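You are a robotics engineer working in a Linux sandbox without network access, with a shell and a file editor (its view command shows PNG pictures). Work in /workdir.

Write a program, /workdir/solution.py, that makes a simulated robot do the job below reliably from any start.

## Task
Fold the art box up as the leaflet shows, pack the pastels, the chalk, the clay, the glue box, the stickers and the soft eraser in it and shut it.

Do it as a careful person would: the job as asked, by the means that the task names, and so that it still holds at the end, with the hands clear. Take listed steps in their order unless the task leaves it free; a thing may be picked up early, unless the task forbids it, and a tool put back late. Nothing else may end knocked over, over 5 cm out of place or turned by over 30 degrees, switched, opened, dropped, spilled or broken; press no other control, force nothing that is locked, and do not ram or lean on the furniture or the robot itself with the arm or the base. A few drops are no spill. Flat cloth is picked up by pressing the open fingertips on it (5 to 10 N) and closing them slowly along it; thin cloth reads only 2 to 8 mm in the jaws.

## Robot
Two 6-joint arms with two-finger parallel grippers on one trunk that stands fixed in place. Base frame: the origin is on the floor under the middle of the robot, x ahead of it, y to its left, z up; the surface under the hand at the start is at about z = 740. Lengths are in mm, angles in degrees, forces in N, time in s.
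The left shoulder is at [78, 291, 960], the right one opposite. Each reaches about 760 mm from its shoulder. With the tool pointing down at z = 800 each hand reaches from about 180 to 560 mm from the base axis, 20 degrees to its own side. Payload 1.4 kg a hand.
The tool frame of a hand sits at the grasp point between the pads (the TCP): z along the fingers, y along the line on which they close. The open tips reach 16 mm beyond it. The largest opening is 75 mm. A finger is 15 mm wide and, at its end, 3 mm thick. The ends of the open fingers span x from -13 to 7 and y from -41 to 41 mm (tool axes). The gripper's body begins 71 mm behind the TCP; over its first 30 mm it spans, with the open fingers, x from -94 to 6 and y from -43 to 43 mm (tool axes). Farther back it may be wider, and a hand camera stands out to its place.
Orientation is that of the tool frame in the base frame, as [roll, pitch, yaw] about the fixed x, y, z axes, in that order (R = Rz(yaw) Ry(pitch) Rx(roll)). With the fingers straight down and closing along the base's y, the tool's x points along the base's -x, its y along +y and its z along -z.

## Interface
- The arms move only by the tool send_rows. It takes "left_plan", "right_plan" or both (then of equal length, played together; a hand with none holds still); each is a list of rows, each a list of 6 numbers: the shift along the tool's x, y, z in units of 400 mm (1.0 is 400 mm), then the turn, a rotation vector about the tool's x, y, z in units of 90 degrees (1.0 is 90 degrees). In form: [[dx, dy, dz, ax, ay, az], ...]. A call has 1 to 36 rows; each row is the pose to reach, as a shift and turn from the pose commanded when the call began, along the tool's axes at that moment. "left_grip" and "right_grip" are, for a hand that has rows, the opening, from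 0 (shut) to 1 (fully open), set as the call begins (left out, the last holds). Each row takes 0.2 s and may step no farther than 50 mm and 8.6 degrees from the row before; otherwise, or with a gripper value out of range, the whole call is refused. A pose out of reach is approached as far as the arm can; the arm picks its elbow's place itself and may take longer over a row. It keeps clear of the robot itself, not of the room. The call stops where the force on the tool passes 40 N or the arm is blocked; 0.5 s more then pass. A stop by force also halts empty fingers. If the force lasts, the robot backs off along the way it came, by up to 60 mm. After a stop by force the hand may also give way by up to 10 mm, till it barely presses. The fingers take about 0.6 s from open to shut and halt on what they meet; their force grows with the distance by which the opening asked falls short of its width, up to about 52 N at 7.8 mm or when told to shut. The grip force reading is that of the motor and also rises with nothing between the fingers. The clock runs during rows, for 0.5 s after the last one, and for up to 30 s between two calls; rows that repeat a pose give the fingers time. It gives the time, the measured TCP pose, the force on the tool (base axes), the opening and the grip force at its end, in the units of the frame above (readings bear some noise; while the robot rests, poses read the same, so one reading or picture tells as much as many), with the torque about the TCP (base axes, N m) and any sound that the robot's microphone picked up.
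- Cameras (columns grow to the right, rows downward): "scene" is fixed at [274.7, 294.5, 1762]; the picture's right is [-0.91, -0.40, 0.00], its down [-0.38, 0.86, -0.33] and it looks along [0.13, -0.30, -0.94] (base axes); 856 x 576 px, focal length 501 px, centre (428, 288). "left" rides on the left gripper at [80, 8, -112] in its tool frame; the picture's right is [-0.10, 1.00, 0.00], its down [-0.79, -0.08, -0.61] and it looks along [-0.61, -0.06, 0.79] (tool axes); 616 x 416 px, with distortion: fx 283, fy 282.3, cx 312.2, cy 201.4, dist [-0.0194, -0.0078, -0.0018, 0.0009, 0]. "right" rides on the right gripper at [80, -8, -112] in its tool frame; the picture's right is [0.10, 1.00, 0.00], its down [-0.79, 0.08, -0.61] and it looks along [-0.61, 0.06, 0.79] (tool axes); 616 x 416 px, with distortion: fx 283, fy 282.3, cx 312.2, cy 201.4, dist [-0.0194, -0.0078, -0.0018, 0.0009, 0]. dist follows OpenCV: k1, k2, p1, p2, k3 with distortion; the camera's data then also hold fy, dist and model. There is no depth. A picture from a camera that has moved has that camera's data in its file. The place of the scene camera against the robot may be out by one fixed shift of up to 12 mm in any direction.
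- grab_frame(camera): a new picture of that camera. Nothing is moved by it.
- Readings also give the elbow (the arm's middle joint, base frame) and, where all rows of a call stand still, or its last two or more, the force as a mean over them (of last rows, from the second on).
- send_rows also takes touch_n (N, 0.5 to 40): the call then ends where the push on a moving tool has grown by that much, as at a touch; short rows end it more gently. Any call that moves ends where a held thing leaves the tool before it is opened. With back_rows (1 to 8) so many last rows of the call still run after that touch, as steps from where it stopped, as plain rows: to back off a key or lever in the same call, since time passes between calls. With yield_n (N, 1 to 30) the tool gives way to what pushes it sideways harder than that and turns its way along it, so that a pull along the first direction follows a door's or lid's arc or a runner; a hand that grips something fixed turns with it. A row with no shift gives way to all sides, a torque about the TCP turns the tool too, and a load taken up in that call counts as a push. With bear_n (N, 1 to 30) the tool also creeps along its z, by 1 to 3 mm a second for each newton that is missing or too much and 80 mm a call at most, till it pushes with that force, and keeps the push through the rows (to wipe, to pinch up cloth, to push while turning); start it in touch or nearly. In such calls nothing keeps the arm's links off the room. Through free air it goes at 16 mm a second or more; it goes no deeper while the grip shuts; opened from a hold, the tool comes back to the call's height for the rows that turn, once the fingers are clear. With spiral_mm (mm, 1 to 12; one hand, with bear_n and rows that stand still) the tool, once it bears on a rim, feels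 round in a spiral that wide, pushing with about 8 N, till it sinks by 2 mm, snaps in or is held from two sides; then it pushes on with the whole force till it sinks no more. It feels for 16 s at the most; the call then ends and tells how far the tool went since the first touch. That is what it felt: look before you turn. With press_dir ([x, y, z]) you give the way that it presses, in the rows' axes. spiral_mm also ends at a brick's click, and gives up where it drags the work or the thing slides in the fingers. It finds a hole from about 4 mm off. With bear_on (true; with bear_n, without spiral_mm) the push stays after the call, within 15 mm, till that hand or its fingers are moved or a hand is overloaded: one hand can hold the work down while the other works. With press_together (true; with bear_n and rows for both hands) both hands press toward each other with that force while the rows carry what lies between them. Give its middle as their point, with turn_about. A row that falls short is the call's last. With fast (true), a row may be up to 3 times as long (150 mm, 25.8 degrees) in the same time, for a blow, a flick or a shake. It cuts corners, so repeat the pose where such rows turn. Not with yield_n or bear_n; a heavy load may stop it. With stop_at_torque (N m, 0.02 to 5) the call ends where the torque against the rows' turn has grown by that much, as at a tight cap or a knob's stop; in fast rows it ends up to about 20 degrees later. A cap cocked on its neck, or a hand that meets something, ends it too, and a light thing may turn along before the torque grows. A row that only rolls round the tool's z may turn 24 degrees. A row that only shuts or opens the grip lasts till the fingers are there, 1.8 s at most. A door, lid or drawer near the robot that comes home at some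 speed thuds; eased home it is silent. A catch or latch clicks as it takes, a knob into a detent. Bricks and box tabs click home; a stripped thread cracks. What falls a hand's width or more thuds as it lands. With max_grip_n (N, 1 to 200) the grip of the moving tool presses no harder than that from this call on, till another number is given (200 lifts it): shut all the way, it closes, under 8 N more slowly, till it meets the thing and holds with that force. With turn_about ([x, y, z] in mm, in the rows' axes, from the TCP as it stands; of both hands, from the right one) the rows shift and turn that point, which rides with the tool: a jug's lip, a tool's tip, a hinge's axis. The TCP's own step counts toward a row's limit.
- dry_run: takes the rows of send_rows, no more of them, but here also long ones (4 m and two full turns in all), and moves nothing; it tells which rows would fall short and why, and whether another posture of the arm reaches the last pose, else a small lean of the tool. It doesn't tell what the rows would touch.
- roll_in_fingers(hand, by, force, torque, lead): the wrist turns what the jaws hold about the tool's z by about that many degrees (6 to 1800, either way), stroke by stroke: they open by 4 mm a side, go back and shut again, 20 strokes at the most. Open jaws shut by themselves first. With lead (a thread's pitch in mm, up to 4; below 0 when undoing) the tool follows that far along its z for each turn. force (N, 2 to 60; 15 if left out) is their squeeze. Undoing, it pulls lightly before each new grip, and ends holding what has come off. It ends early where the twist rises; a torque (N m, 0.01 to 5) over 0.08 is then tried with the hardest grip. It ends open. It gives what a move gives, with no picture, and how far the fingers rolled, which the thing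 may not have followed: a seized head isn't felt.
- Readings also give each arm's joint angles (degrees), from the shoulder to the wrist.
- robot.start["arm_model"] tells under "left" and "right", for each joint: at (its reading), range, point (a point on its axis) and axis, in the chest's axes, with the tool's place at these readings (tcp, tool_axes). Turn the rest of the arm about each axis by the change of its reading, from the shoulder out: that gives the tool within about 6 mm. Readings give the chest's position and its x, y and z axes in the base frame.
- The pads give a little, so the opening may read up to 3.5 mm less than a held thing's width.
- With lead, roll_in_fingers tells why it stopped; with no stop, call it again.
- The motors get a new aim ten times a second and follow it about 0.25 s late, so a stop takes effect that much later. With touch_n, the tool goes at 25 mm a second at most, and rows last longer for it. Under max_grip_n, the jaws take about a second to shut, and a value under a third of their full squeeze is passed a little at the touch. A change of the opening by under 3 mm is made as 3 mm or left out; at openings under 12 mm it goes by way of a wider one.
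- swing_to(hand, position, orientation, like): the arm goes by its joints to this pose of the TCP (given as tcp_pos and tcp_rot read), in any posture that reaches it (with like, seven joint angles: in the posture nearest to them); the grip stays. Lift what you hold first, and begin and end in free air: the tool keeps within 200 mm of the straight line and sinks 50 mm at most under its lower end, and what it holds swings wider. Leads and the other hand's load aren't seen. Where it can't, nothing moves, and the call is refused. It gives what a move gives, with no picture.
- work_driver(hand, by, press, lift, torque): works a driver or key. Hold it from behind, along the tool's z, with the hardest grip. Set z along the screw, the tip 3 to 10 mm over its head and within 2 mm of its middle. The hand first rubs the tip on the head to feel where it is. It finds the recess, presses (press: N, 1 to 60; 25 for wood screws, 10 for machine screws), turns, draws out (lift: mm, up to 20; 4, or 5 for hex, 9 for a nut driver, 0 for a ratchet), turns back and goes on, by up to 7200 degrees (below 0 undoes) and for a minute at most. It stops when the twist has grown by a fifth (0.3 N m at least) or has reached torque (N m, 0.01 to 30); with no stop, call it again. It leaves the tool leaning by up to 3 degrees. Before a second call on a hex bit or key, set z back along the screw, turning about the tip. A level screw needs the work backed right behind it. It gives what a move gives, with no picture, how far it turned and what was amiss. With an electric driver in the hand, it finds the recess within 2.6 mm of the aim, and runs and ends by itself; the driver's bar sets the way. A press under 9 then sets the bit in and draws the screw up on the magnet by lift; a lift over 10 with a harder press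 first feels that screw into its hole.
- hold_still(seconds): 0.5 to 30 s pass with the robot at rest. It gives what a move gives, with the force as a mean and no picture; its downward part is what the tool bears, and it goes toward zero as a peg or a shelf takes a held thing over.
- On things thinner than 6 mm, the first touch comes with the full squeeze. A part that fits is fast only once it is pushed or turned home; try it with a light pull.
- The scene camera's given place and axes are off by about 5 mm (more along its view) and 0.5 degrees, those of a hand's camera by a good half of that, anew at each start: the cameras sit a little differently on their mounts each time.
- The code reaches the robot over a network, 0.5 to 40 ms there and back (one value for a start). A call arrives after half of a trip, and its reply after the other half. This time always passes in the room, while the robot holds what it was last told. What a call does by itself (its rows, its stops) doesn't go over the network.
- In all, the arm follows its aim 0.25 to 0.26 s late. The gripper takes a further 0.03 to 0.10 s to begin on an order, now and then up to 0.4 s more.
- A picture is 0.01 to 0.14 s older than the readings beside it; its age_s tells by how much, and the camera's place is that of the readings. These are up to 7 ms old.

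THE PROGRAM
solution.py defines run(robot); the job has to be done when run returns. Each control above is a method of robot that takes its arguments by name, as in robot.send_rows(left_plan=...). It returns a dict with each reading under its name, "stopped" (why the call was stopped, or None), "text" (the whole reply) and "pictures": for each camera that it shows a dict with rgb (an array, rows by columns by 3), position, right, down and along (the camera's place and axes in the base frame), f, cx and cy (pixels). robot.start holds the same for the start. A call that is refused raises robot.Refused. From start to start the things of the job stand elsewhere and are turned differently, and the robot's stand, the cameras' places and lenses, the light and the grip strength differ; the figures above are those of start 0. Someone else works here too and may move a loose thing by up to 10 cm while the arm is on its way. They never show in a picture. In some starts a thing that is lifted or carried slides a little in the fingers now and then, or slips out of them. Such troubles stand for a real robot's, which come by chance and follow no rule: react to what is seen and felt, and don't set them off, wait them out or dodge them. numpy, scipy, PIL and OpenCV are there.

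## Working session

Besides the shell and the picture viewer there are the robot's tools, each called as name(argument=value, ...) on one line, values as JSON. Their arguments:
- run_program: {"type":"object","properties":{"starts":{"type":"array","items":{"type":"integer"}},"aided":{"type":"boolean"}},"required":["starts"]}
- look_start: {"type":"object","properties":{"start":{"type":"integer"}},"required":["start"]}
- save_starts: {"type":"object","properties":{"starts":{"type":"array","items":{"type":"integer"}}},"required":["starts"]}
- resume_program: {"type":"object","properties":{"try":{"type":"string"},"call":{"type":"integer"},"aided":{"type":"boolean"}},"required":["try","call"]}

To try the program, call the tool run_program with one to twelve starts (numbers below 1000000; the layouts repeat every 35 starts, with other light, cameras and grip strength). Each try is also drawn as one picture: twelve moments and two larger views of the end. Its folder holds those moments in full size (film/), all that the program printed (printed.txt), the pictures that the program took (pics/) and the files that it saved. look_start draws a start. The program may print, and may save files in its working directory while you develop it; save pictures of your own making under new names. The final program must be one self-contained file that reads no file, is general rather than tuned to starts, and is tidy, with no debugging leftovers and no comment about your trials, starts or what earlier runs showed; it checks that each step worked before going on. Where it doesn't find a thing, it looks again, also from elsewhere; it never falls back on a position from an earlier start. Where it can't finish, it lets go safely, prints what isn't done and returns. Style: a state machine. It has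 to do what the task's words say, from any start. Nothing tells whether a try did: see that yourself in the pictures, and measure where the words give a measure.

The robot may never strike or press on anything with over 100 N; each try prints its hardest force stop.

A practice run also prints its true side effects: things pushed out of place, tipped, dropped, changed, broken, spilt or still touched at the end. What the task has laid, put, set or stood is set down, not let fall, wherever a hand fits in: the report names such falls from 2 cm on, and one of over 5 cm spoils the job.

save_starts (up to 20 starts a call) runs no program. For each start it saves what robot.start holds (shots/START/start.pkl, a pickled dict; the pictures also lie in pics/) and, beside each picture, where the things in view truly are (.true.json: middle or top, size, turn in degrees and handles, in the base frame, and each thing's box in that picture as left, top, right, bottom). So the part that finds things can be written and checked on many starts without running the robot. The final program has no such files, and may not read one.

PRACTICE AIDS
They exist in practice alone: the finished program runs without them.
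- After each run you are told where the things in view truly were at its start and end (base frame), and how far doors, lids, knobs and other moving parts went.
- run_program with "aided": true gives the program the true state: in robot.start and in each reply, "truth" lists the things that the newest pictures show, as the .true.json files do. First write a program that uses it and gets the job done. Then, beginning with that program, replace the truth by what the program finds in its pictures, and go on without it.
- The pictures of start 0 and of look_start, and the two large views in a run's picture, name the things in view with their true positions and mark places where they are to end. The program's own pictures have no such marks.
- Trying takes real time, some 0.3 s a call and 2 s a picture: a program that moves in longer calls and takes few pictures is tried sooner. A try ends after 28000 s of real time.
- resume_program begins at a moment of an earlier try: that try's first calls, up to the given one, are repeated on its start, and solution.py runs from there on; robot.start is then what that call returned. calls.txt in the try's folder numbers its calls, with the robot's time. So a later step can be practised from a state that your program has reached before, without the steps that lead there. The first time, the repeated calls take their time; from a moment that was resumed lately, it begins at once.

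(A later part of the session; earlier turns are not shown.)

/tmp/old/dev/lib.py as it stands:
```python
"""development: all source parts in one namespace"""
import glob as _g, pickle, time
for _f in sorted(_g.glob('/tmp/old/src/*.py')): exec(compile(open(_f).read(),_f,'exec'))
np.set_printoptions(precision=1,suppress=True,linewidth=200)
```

View /workdir/runs/111_start3084/film.png

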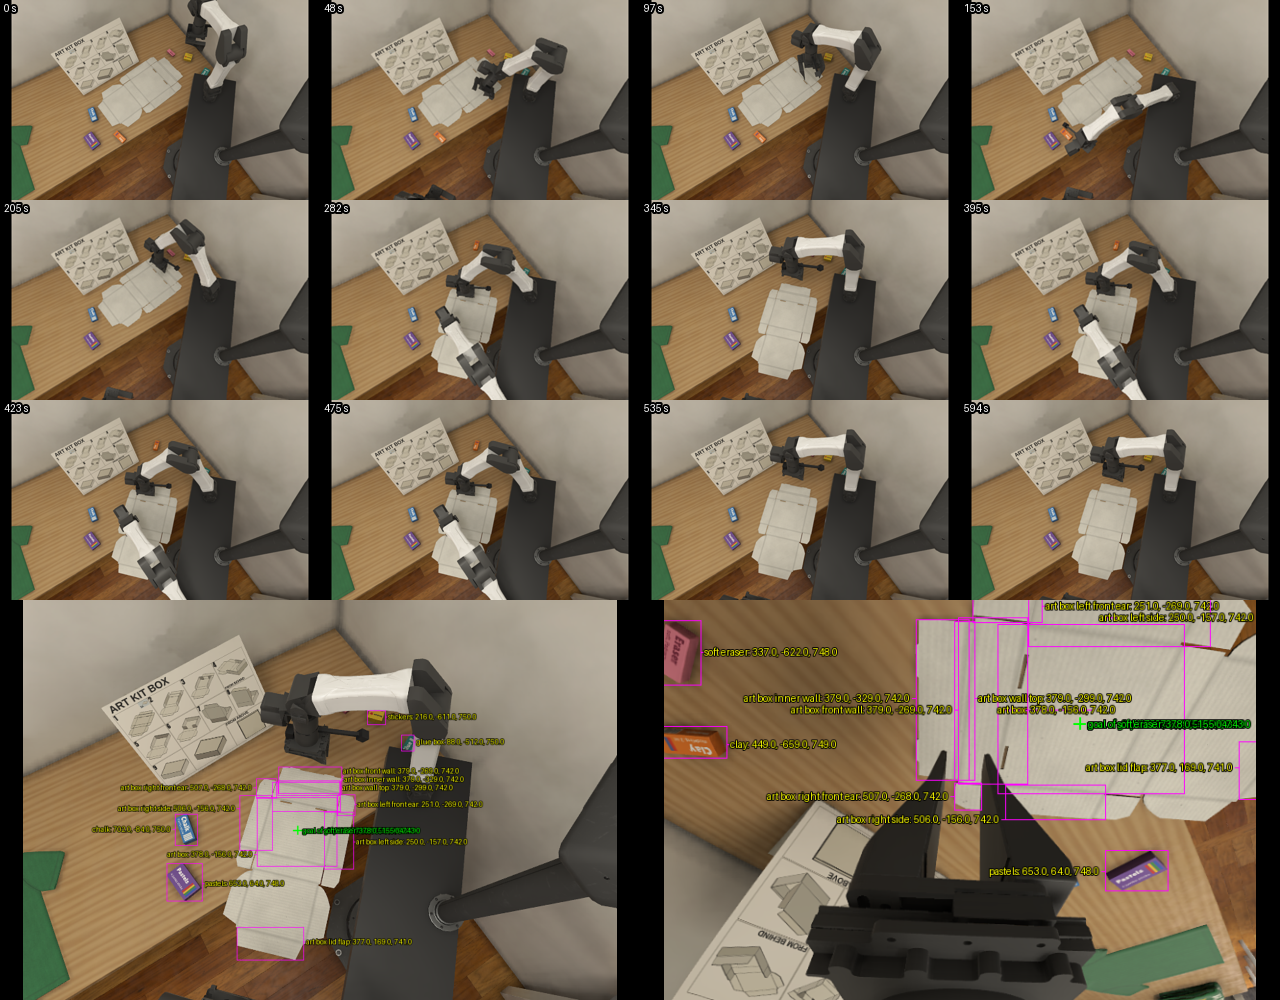

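View /workdir/runs/111_start3086/film.png

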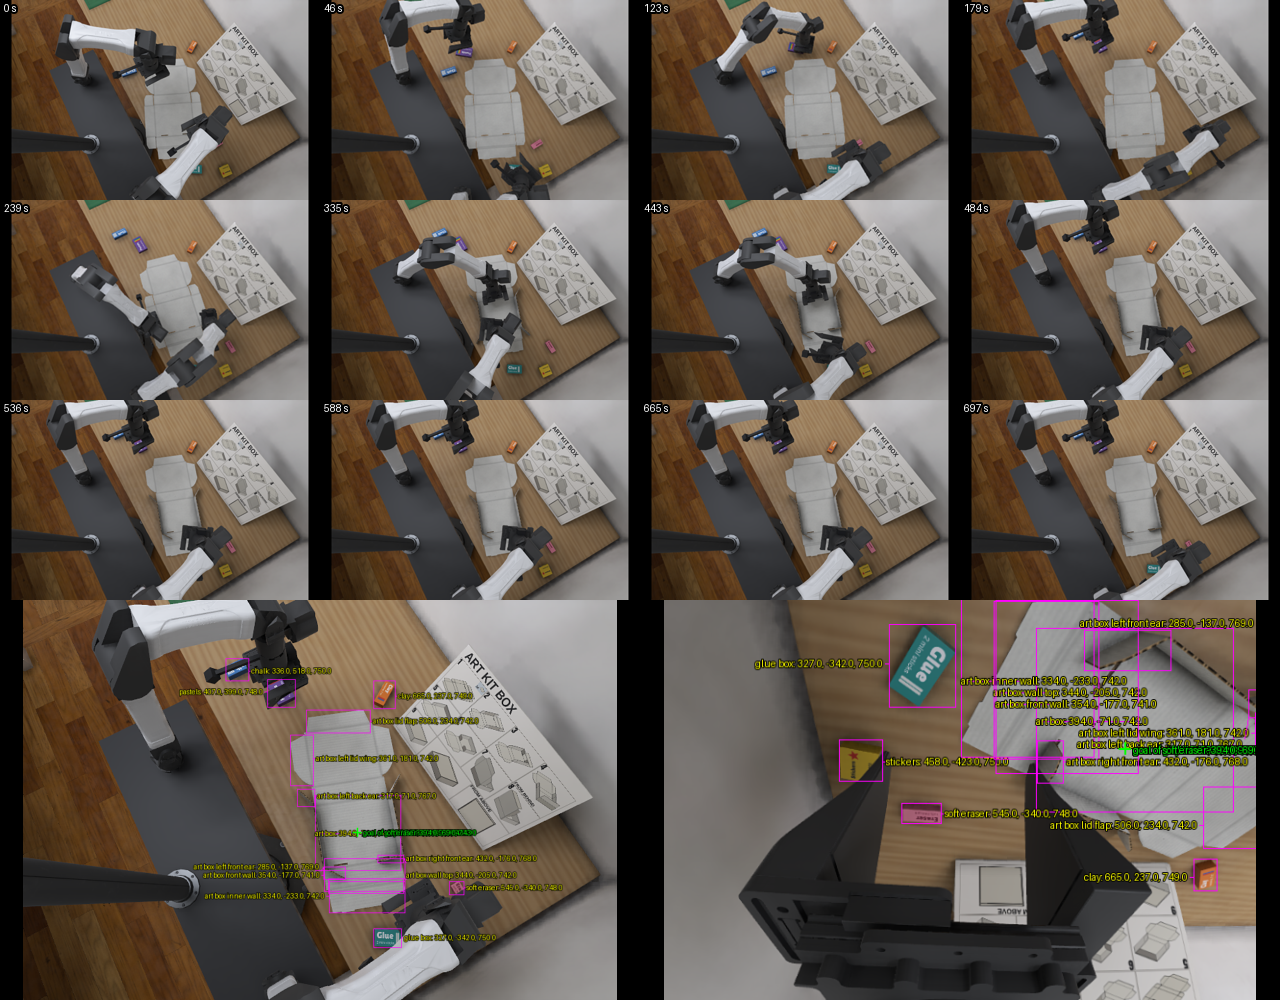

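```bash
cd /workdir && cp solution.py bak/solution_111.py && cd dev && python3 mk2.py - && cat ../solution.py && cat lib.py | head -20 && nproc
```

```text
import sys; sys.path.insert(0,'/workdir/dev')
from harness2 import *
def run(robot): launch(robot,None)
"""development: all source parts in one namespace"""
import glob as _g, pickle, time
for _f in sorted(_g.glob('/workdir/src/*.py')): exec(compile(open(_f).read(),_f,'exec'))
np.set_printoptions(precision=1,suppress=True,linewidth=200)
2
```

run_program(starts=[3083,3084,3086], aided=true)

```text
start 3083: the program ran to its end; ended at 572 s after 301 calls; force stops 1, the hardest at 40 N; side effects: none; picture: runs/112_start3083/film.png
truly, at the start (base frame, mm): art box middle [386.0, -65.0, 741.0], turned 33.0 degrees; pastels middle [287.0, 365.0, 748.0], turned -161.0 degrees; art box inside top [385.0, -63.0, 743.0], turned 33.0 degrees; chalk middle [549.0, 138.0, 750.0], turned 64.0 degrees; clay middle [525.0, 376.0, 749.0], turned 152.0 degrees; stickers middle [295.0, -345.0, 750.0], turned -108.0 degrees; soft eraser middle [560.0, -407.0, 748.0], turned -45.0 degrees; art box left side middle [278.0, -134.0, 741.0], turned to 0.0 degrees (shut 90.0, open 0.0); art box left front ear middle [340.0, -229.0, 741.0], turned to -0.0 degrees (shut 90.0, open 0.0); art box left back ear middle [218.0, -40.0, 741.0], turned to 0.0 degrees (shut 90.0, open 0.0); art box front wall middle [448.0, -160.0, 741.0], turned to -0.0 degrees (shut 90.0, open 0.0); art box wall top middle [464.0, -185.0, 741.0], turned to -0.0 degrees (shut 90.0, open 0.0); art box back wall middle [325.0, 30.0, 741.0], turned to -0.0 degrees (shut 90.0, open 0.0); art box inner wall middle [480.0, -210.0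, 741.0], turned to -0.0 degrees (shut 90.0, open 0.0); art box right lid wing middle [363.0, 188.0, 741.0], turned to 0.0 degrees (shut 90.0, open 0.0); art box left lid wing middle [165.0, 60.0, 741.0], turned to 0.0 degrees (shut 90.0, open 0.0)
truly, at the end (base frame, mm): art box middle [393.0, -63.0, 742.0], turned -15.0 degrees; pastels middle [287.0, 365.0, 748.0], turned -161.0 degrees; art box inside top [394.0, -61.0, 743.0], turned -15.0 degrees; chalk middle [405.0, 418.0, 750.0], turned 90.0 degrees; glue box middle [523.0, -315.0, 750.0], turned -30.0 degrees; stickers middle [295.0, -345.0, 750.0], turned -108.0 degrees; soft eraser middle [560.0, -407.0, 748.0], turned -45.0 degrees; art box inner wall middle [352.0, -222.0, 764.0], turned to -0.2 degrees (shut 90.0, open 0.0); art box wall top middle [357.0, -201.0, 744.0], turned to 42.2 degrees (shut 90.0, open 0.0); art box left lid wing middle [336.0, 184.0, 742.0], turned to 0.1 degrees (shut 90.0, open 0.0); art box left front ear middle [292.0, -140.0, 769.0], turned to 54.4 degrees (shut 90.0, open 0.0); art box front wall middle [365.0, -173.0, 742.0], turned to 0.0 degrees (shut 90.0, open 0.0); art box right front ear middle [442.0, -164.0, 768.0], turned to 85.1 degrees (shut 90.0, open 0.0); art box lid flap middle [476.0, 251.0, 742.0], turned to 0.0 degrees (shut 90.0, open 0.0); art box lid middle [449.0, 151.0, 742.0], turned to -0.2 degrees (shut 90.0, open 0.0); art box left back ear middle [303.0, 70.0, 767.0], turned to -39.9 degrees (shut 90.0, open 0.0)
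truly, parts that move: art box left side turns from 90 (shut) to 0 (open) degrees: 0 at the start, 0 to 161.2 on the way, 88.3 at the end; art box left front ear turns from 90 (shut) to 0 (open) degrees: -0 at the start, -78.5 to 98.7 on the way, 54.4 at the end; art box left back ear turns from 90 (shut) to 0 (open) degrees: 0 at the start, -78.4 to 0 on the way, -39.9 at the end; art box front wall turns from 90 (shut) to 0 (open) degrees: -0 at the start, -0.8 to 2.5 on the way, 0 at the end; art box wall top turns from 90 (shut) to 0 (open) degrees: -0 at the start, -0 to 42.2 on the way, 42.2 at the end; art box back wall turns from 90 (shut) to 0 (open) degrees: -0 at the start, -0.1 to 3.1 on the way, 0.2 at the end; art box inner wall turns from 90 (shut) to 0 (open) degrees: -0 at the start, -3.4 to -0 on the way, -0.2 at the end; art box right lid wing turns from 90 (shut) to 0 (open) degrees: 0 at the start, 0 to 1.4 on the way, 1.3 at the end

start 3084: the program ran to its end; ended at 583 s after 345 calls; force stops 0; side effects: none; picture: runs/112_start3084/film.png
truly, at the start (base frame, mm): art box middle [420.0, -366.0, 741.0], turned -38.0 degrees; pastels middle [653.0, 64.0, 748.0], turned 143.0 degrees; art box inside top [421.0, -365.0, 743.0], turned -38.0 degrees; chalk middle [702.0, -84.0, 750.0], turned 128.0 degrees; clay middle [505.0, 8.0, 749.0], turned -29.0 degrees; glue box middle [88.0, -512.0, 750.0], turned -110.0 degrees; stickers middle [216.0, -611.0, 750.0], turned -5.0 degrees; soft eraser middle [337.0, -622.0, 748.0], turned -35.0 degrees; art box inner wall middle [315.0, -503.0, 741.0], turned to -0.0 degrees (shut 90.0, open 0.0); art box wall top middle [333.0, -480.0, 741.0], turned to -0.0 degrees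 (shut 90.0, open 0.0); art box left front ear middle [250.0, -377.0, 741.0], turned to -0.0 degrees (shut 90.0, open 0.0); art box front wall middle [351.0, -456.0, 741.0], turned to -0.0 degrees (shut 90.0, open 0.0); art box right front ear middle [453.0, -534.0, 741.0], turned to -0.0 degrees (shut 90.0, open 0.0); art box left side middle [319.0, -288.0, 741.0], turned to 0.0 degrees (shut 90.0, open 0.0)
truly, at the end (base frame, mm): art box middle [378.0, -156.0, 742.0], turned 0.0 degrees; pastels middle [653.0, 64.0, 748.0], turned 143.0 degrees; art box inside top [378.0, -154.0, 743.0], turned 0.0 degrees; chalk middle [702.0, -84.0, 750.0], turned 128.0 degrees; clay middle [290.0, -680.0, 749.0], turned -179.0 degrees; glue box middle [88.0, -512.0, 750.0], turned -110.0 degrees; stickers middle [216.0, -611.0, 750.0], turned -5.0 degrees; soft eraser middle [337.0, -622.0, 748.0], turned -35.0 degrees; art box wall top middle [378.0, -299.0, 742.0], turned to 0.1 degrees (shut 90.0, open 0.0); art box inner wall middle [378.0, -328.0, 742.0], turned to -0.0 degrees (shut 90.0, open 0.0); art box front wall middle [378.0, -269.0, 742.0], turned to -0.0 degrees (shut 90.0, open 0.0); art box left front ear middle [250.0, -268.0, 742.0], turned to 0.0 degrees (shut 90.0, open 0.0); art box lid flap middle [377.0, 169.0, 741.0], turned to -0.0 degrees (shut 90.0, open 0.0); art box left side middle [250.0, -156.0, 742.0], turned to 0.0 degrees (shut 90.0, open 0.0); art box right front ear middle [506.0, -268.0, 742.0], turned to 0.0 degrees (shut 90.0, open 0.0); art box right side middle [506.0, -155.0, 742.0], turned to 0.0 degrees (shut 90.0, open 0.0)
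truly, parts that move: art box inner wall turns from 90 (shut) to 0 (open) degrees: -0 at the start, -0 to -0 on the way, -0 at the end; art box wall top turns from 90 (shut) to 0 (open) degrees: -0 at the start, -0 to 0.1 on the way, 0.1 at the end; art box left front ear turns from 90 (shut) to 0 (open) degrees: -0 at the start, -0 to -0 on the way, 0 at the end; art box front wall turns from 90 (shut) to 0 (open) degrees: -0 at the start, -0 to -0 on the way, -0 at the end; art box right front ear turns from 90 (shut) to 0 (open) degrees: -0 at the start, -0 to -0 on the way, 0 at the end; art box left side turns from 90 (shut) to 0 (open) degrees: 0 at the start, 0 to 0 on the way, 0 at the end; art box left lid wing turns from 90 (shut) to 0 (open) degrees: 0 at the start, 0 to 0 on the way, 0 at the end; art box left back ear turns from 90 (shut) to 0 (open) degrees: 0 at the start, 0 to 0 on the way, 0 at the end

start 3086: the program ran to its end; ended at 577 s after 327 calls; force stops 0; side effects: none; picture: runs/112_start3086/film.png
truly, at the start (base frame, mm): art box middle [364.0, -77.0, 741.0], turned -25.0 degrees; pastels middle [409.0, 345.0, 748.0], turned 141.0 degrees; art box inside top [365.0, -75.0, 743.0], turned -25.0 degrees; chalk middle [275.0, 279.0, 750.0], turned 171.0 degrees; clay middle [665.0, 237.0, 749.0], turned -148.0 degrees; glue box middle [327.0, -342.0, 750.0], turned -31.0 degrees; stickers middle [458.0, -423.0, 750.0], turned 173.0 degrees; soft eraser middle [491.0, -295.0, 748.0], turned -179.0 degrees; art box front wall middle [316.0, -180.0, 741.0], turned to -0.0 degrees (shut 90.0, open 0.0); art box wall top middle [304.0, -207.0, 741.0], turned to -0.0 degrees (shut 90.0, open 0.0); art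 box inner wall middle [291.0, -233.0, 741.0], turned to -0.0 degrees (shut 90.0, open 0.0); art box right front ear middle [433.0, -233.0, 741.0], turned to -0.0 degrees (shut 90.0, open 0.0); art box left back ear middle [295.0, 79.0, 741.0], turned to 0.0 degrees (shut 90.0, open 0.0); art box left lid wing middle [352.0, 177.0, 741.0], turned to 0.0 degrees (shut 90.0, open 0.0); art box right side middle [480.0, -131.0, 741.0], turned to 0.0 degrees (shut 90.0, open 0.0); art box left front ear middle [200.0, -125.0, 741.0], turned to -0.0 degrees (shut 90.0, open 0.0)
truly, at the end (base frame, mm): art box middle [393.0, -69.0, 742.0], turned -20.0 degrees; pastels middle [407.0, 397.0, 748.0], turned 90.0 degrees; art box inside top [394.0, -67.0, 743.0], turned -20.0 degrees; chalk middle [334.0, 517.0, 750.0], turned 180.0 degrees; clay middle [665.0, 237.0, 749.0], turned -148.0 degrees; stickers middle [458.0, -423.0, 750.0], turned 173.0 degrees; soft eraser middle [546.0, -339.0, 748.0], turned -90.0 degrees; art box right front ear middle [431.0, -174.0, 768.0], turned to 85.5 degrees (shut 90.0, open 0.0); art box wall top middle [343.0, -203.0, 742.0], turned to 0.1 degrees (shut 90.0, open 0.0); art box inner wall middle [333.0, -231.0, 742.0], turned to -0.0 degrees (shut 90.0, open 0.0); art box front wall middle [353.0, -175.0, 741.0], turned to -0.0 degrees (shut 90.0, open 0.0); art box left front ear middle [285.0, -135.0, 769.0], turned to 54.6 degrees (shut 90.0, open 0.0); art box right side middle [488.0, -104.0, 768.0], turned to 89.9 degrees (shut 90.0, open 0.0); art box left side middle [297.0, -33.0, 768.0], turned to 88.5 degrees (shut 90.0, open 0.0); art box left lid wing middle [361.0, 183.0, 742.0], turned to 0.0 degrees (shut 90.0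, open 0.0); art box lid flap middle [506.0, 236.0, 742.0], turned to 0.0 degrees (shut 90.0, open 0.0)
truly, parts that move: art box front wall turns from 90 (shut) to 0 (open) degrees: -0 at the start, -0 to 2.5 on the way, -0 at the end; art box wall top turns from 90 (shut) to 0 (open) degrees: -0 at the start, -0 to 0.1 on the way, 0.1 at the end; art box inner wall turns from 90 (shut) to 0 (open) degrees: -0 at the start, -0 to -0 on the way, -0 at the end; art box right front ear turns from 90 (shut) to 0 (open) degrees: -0 at the start, -71.8 to 145.6 on the way, 85.5 at the end; art box left back ear turns from 90 (shut) to 0 (open) degrees: 0 at the start, -77.9 to 0 on the way, -39.2 at the end; art box left lid wing turns from 90 (shut) to 0 (open) degrees: 0 at the start, 0 to 0 on the way, 0 at the end; art box right side turns from 90 (shut) to 0 (open) degrees: 0 at the start, 0 to 160 on the way, 89.9 at the end; art box left front ear turns from 90 (shut) to 0 (open) degrees: -0 at the start, -77.9 to 98.8 on the way, 54.6 at the end
```

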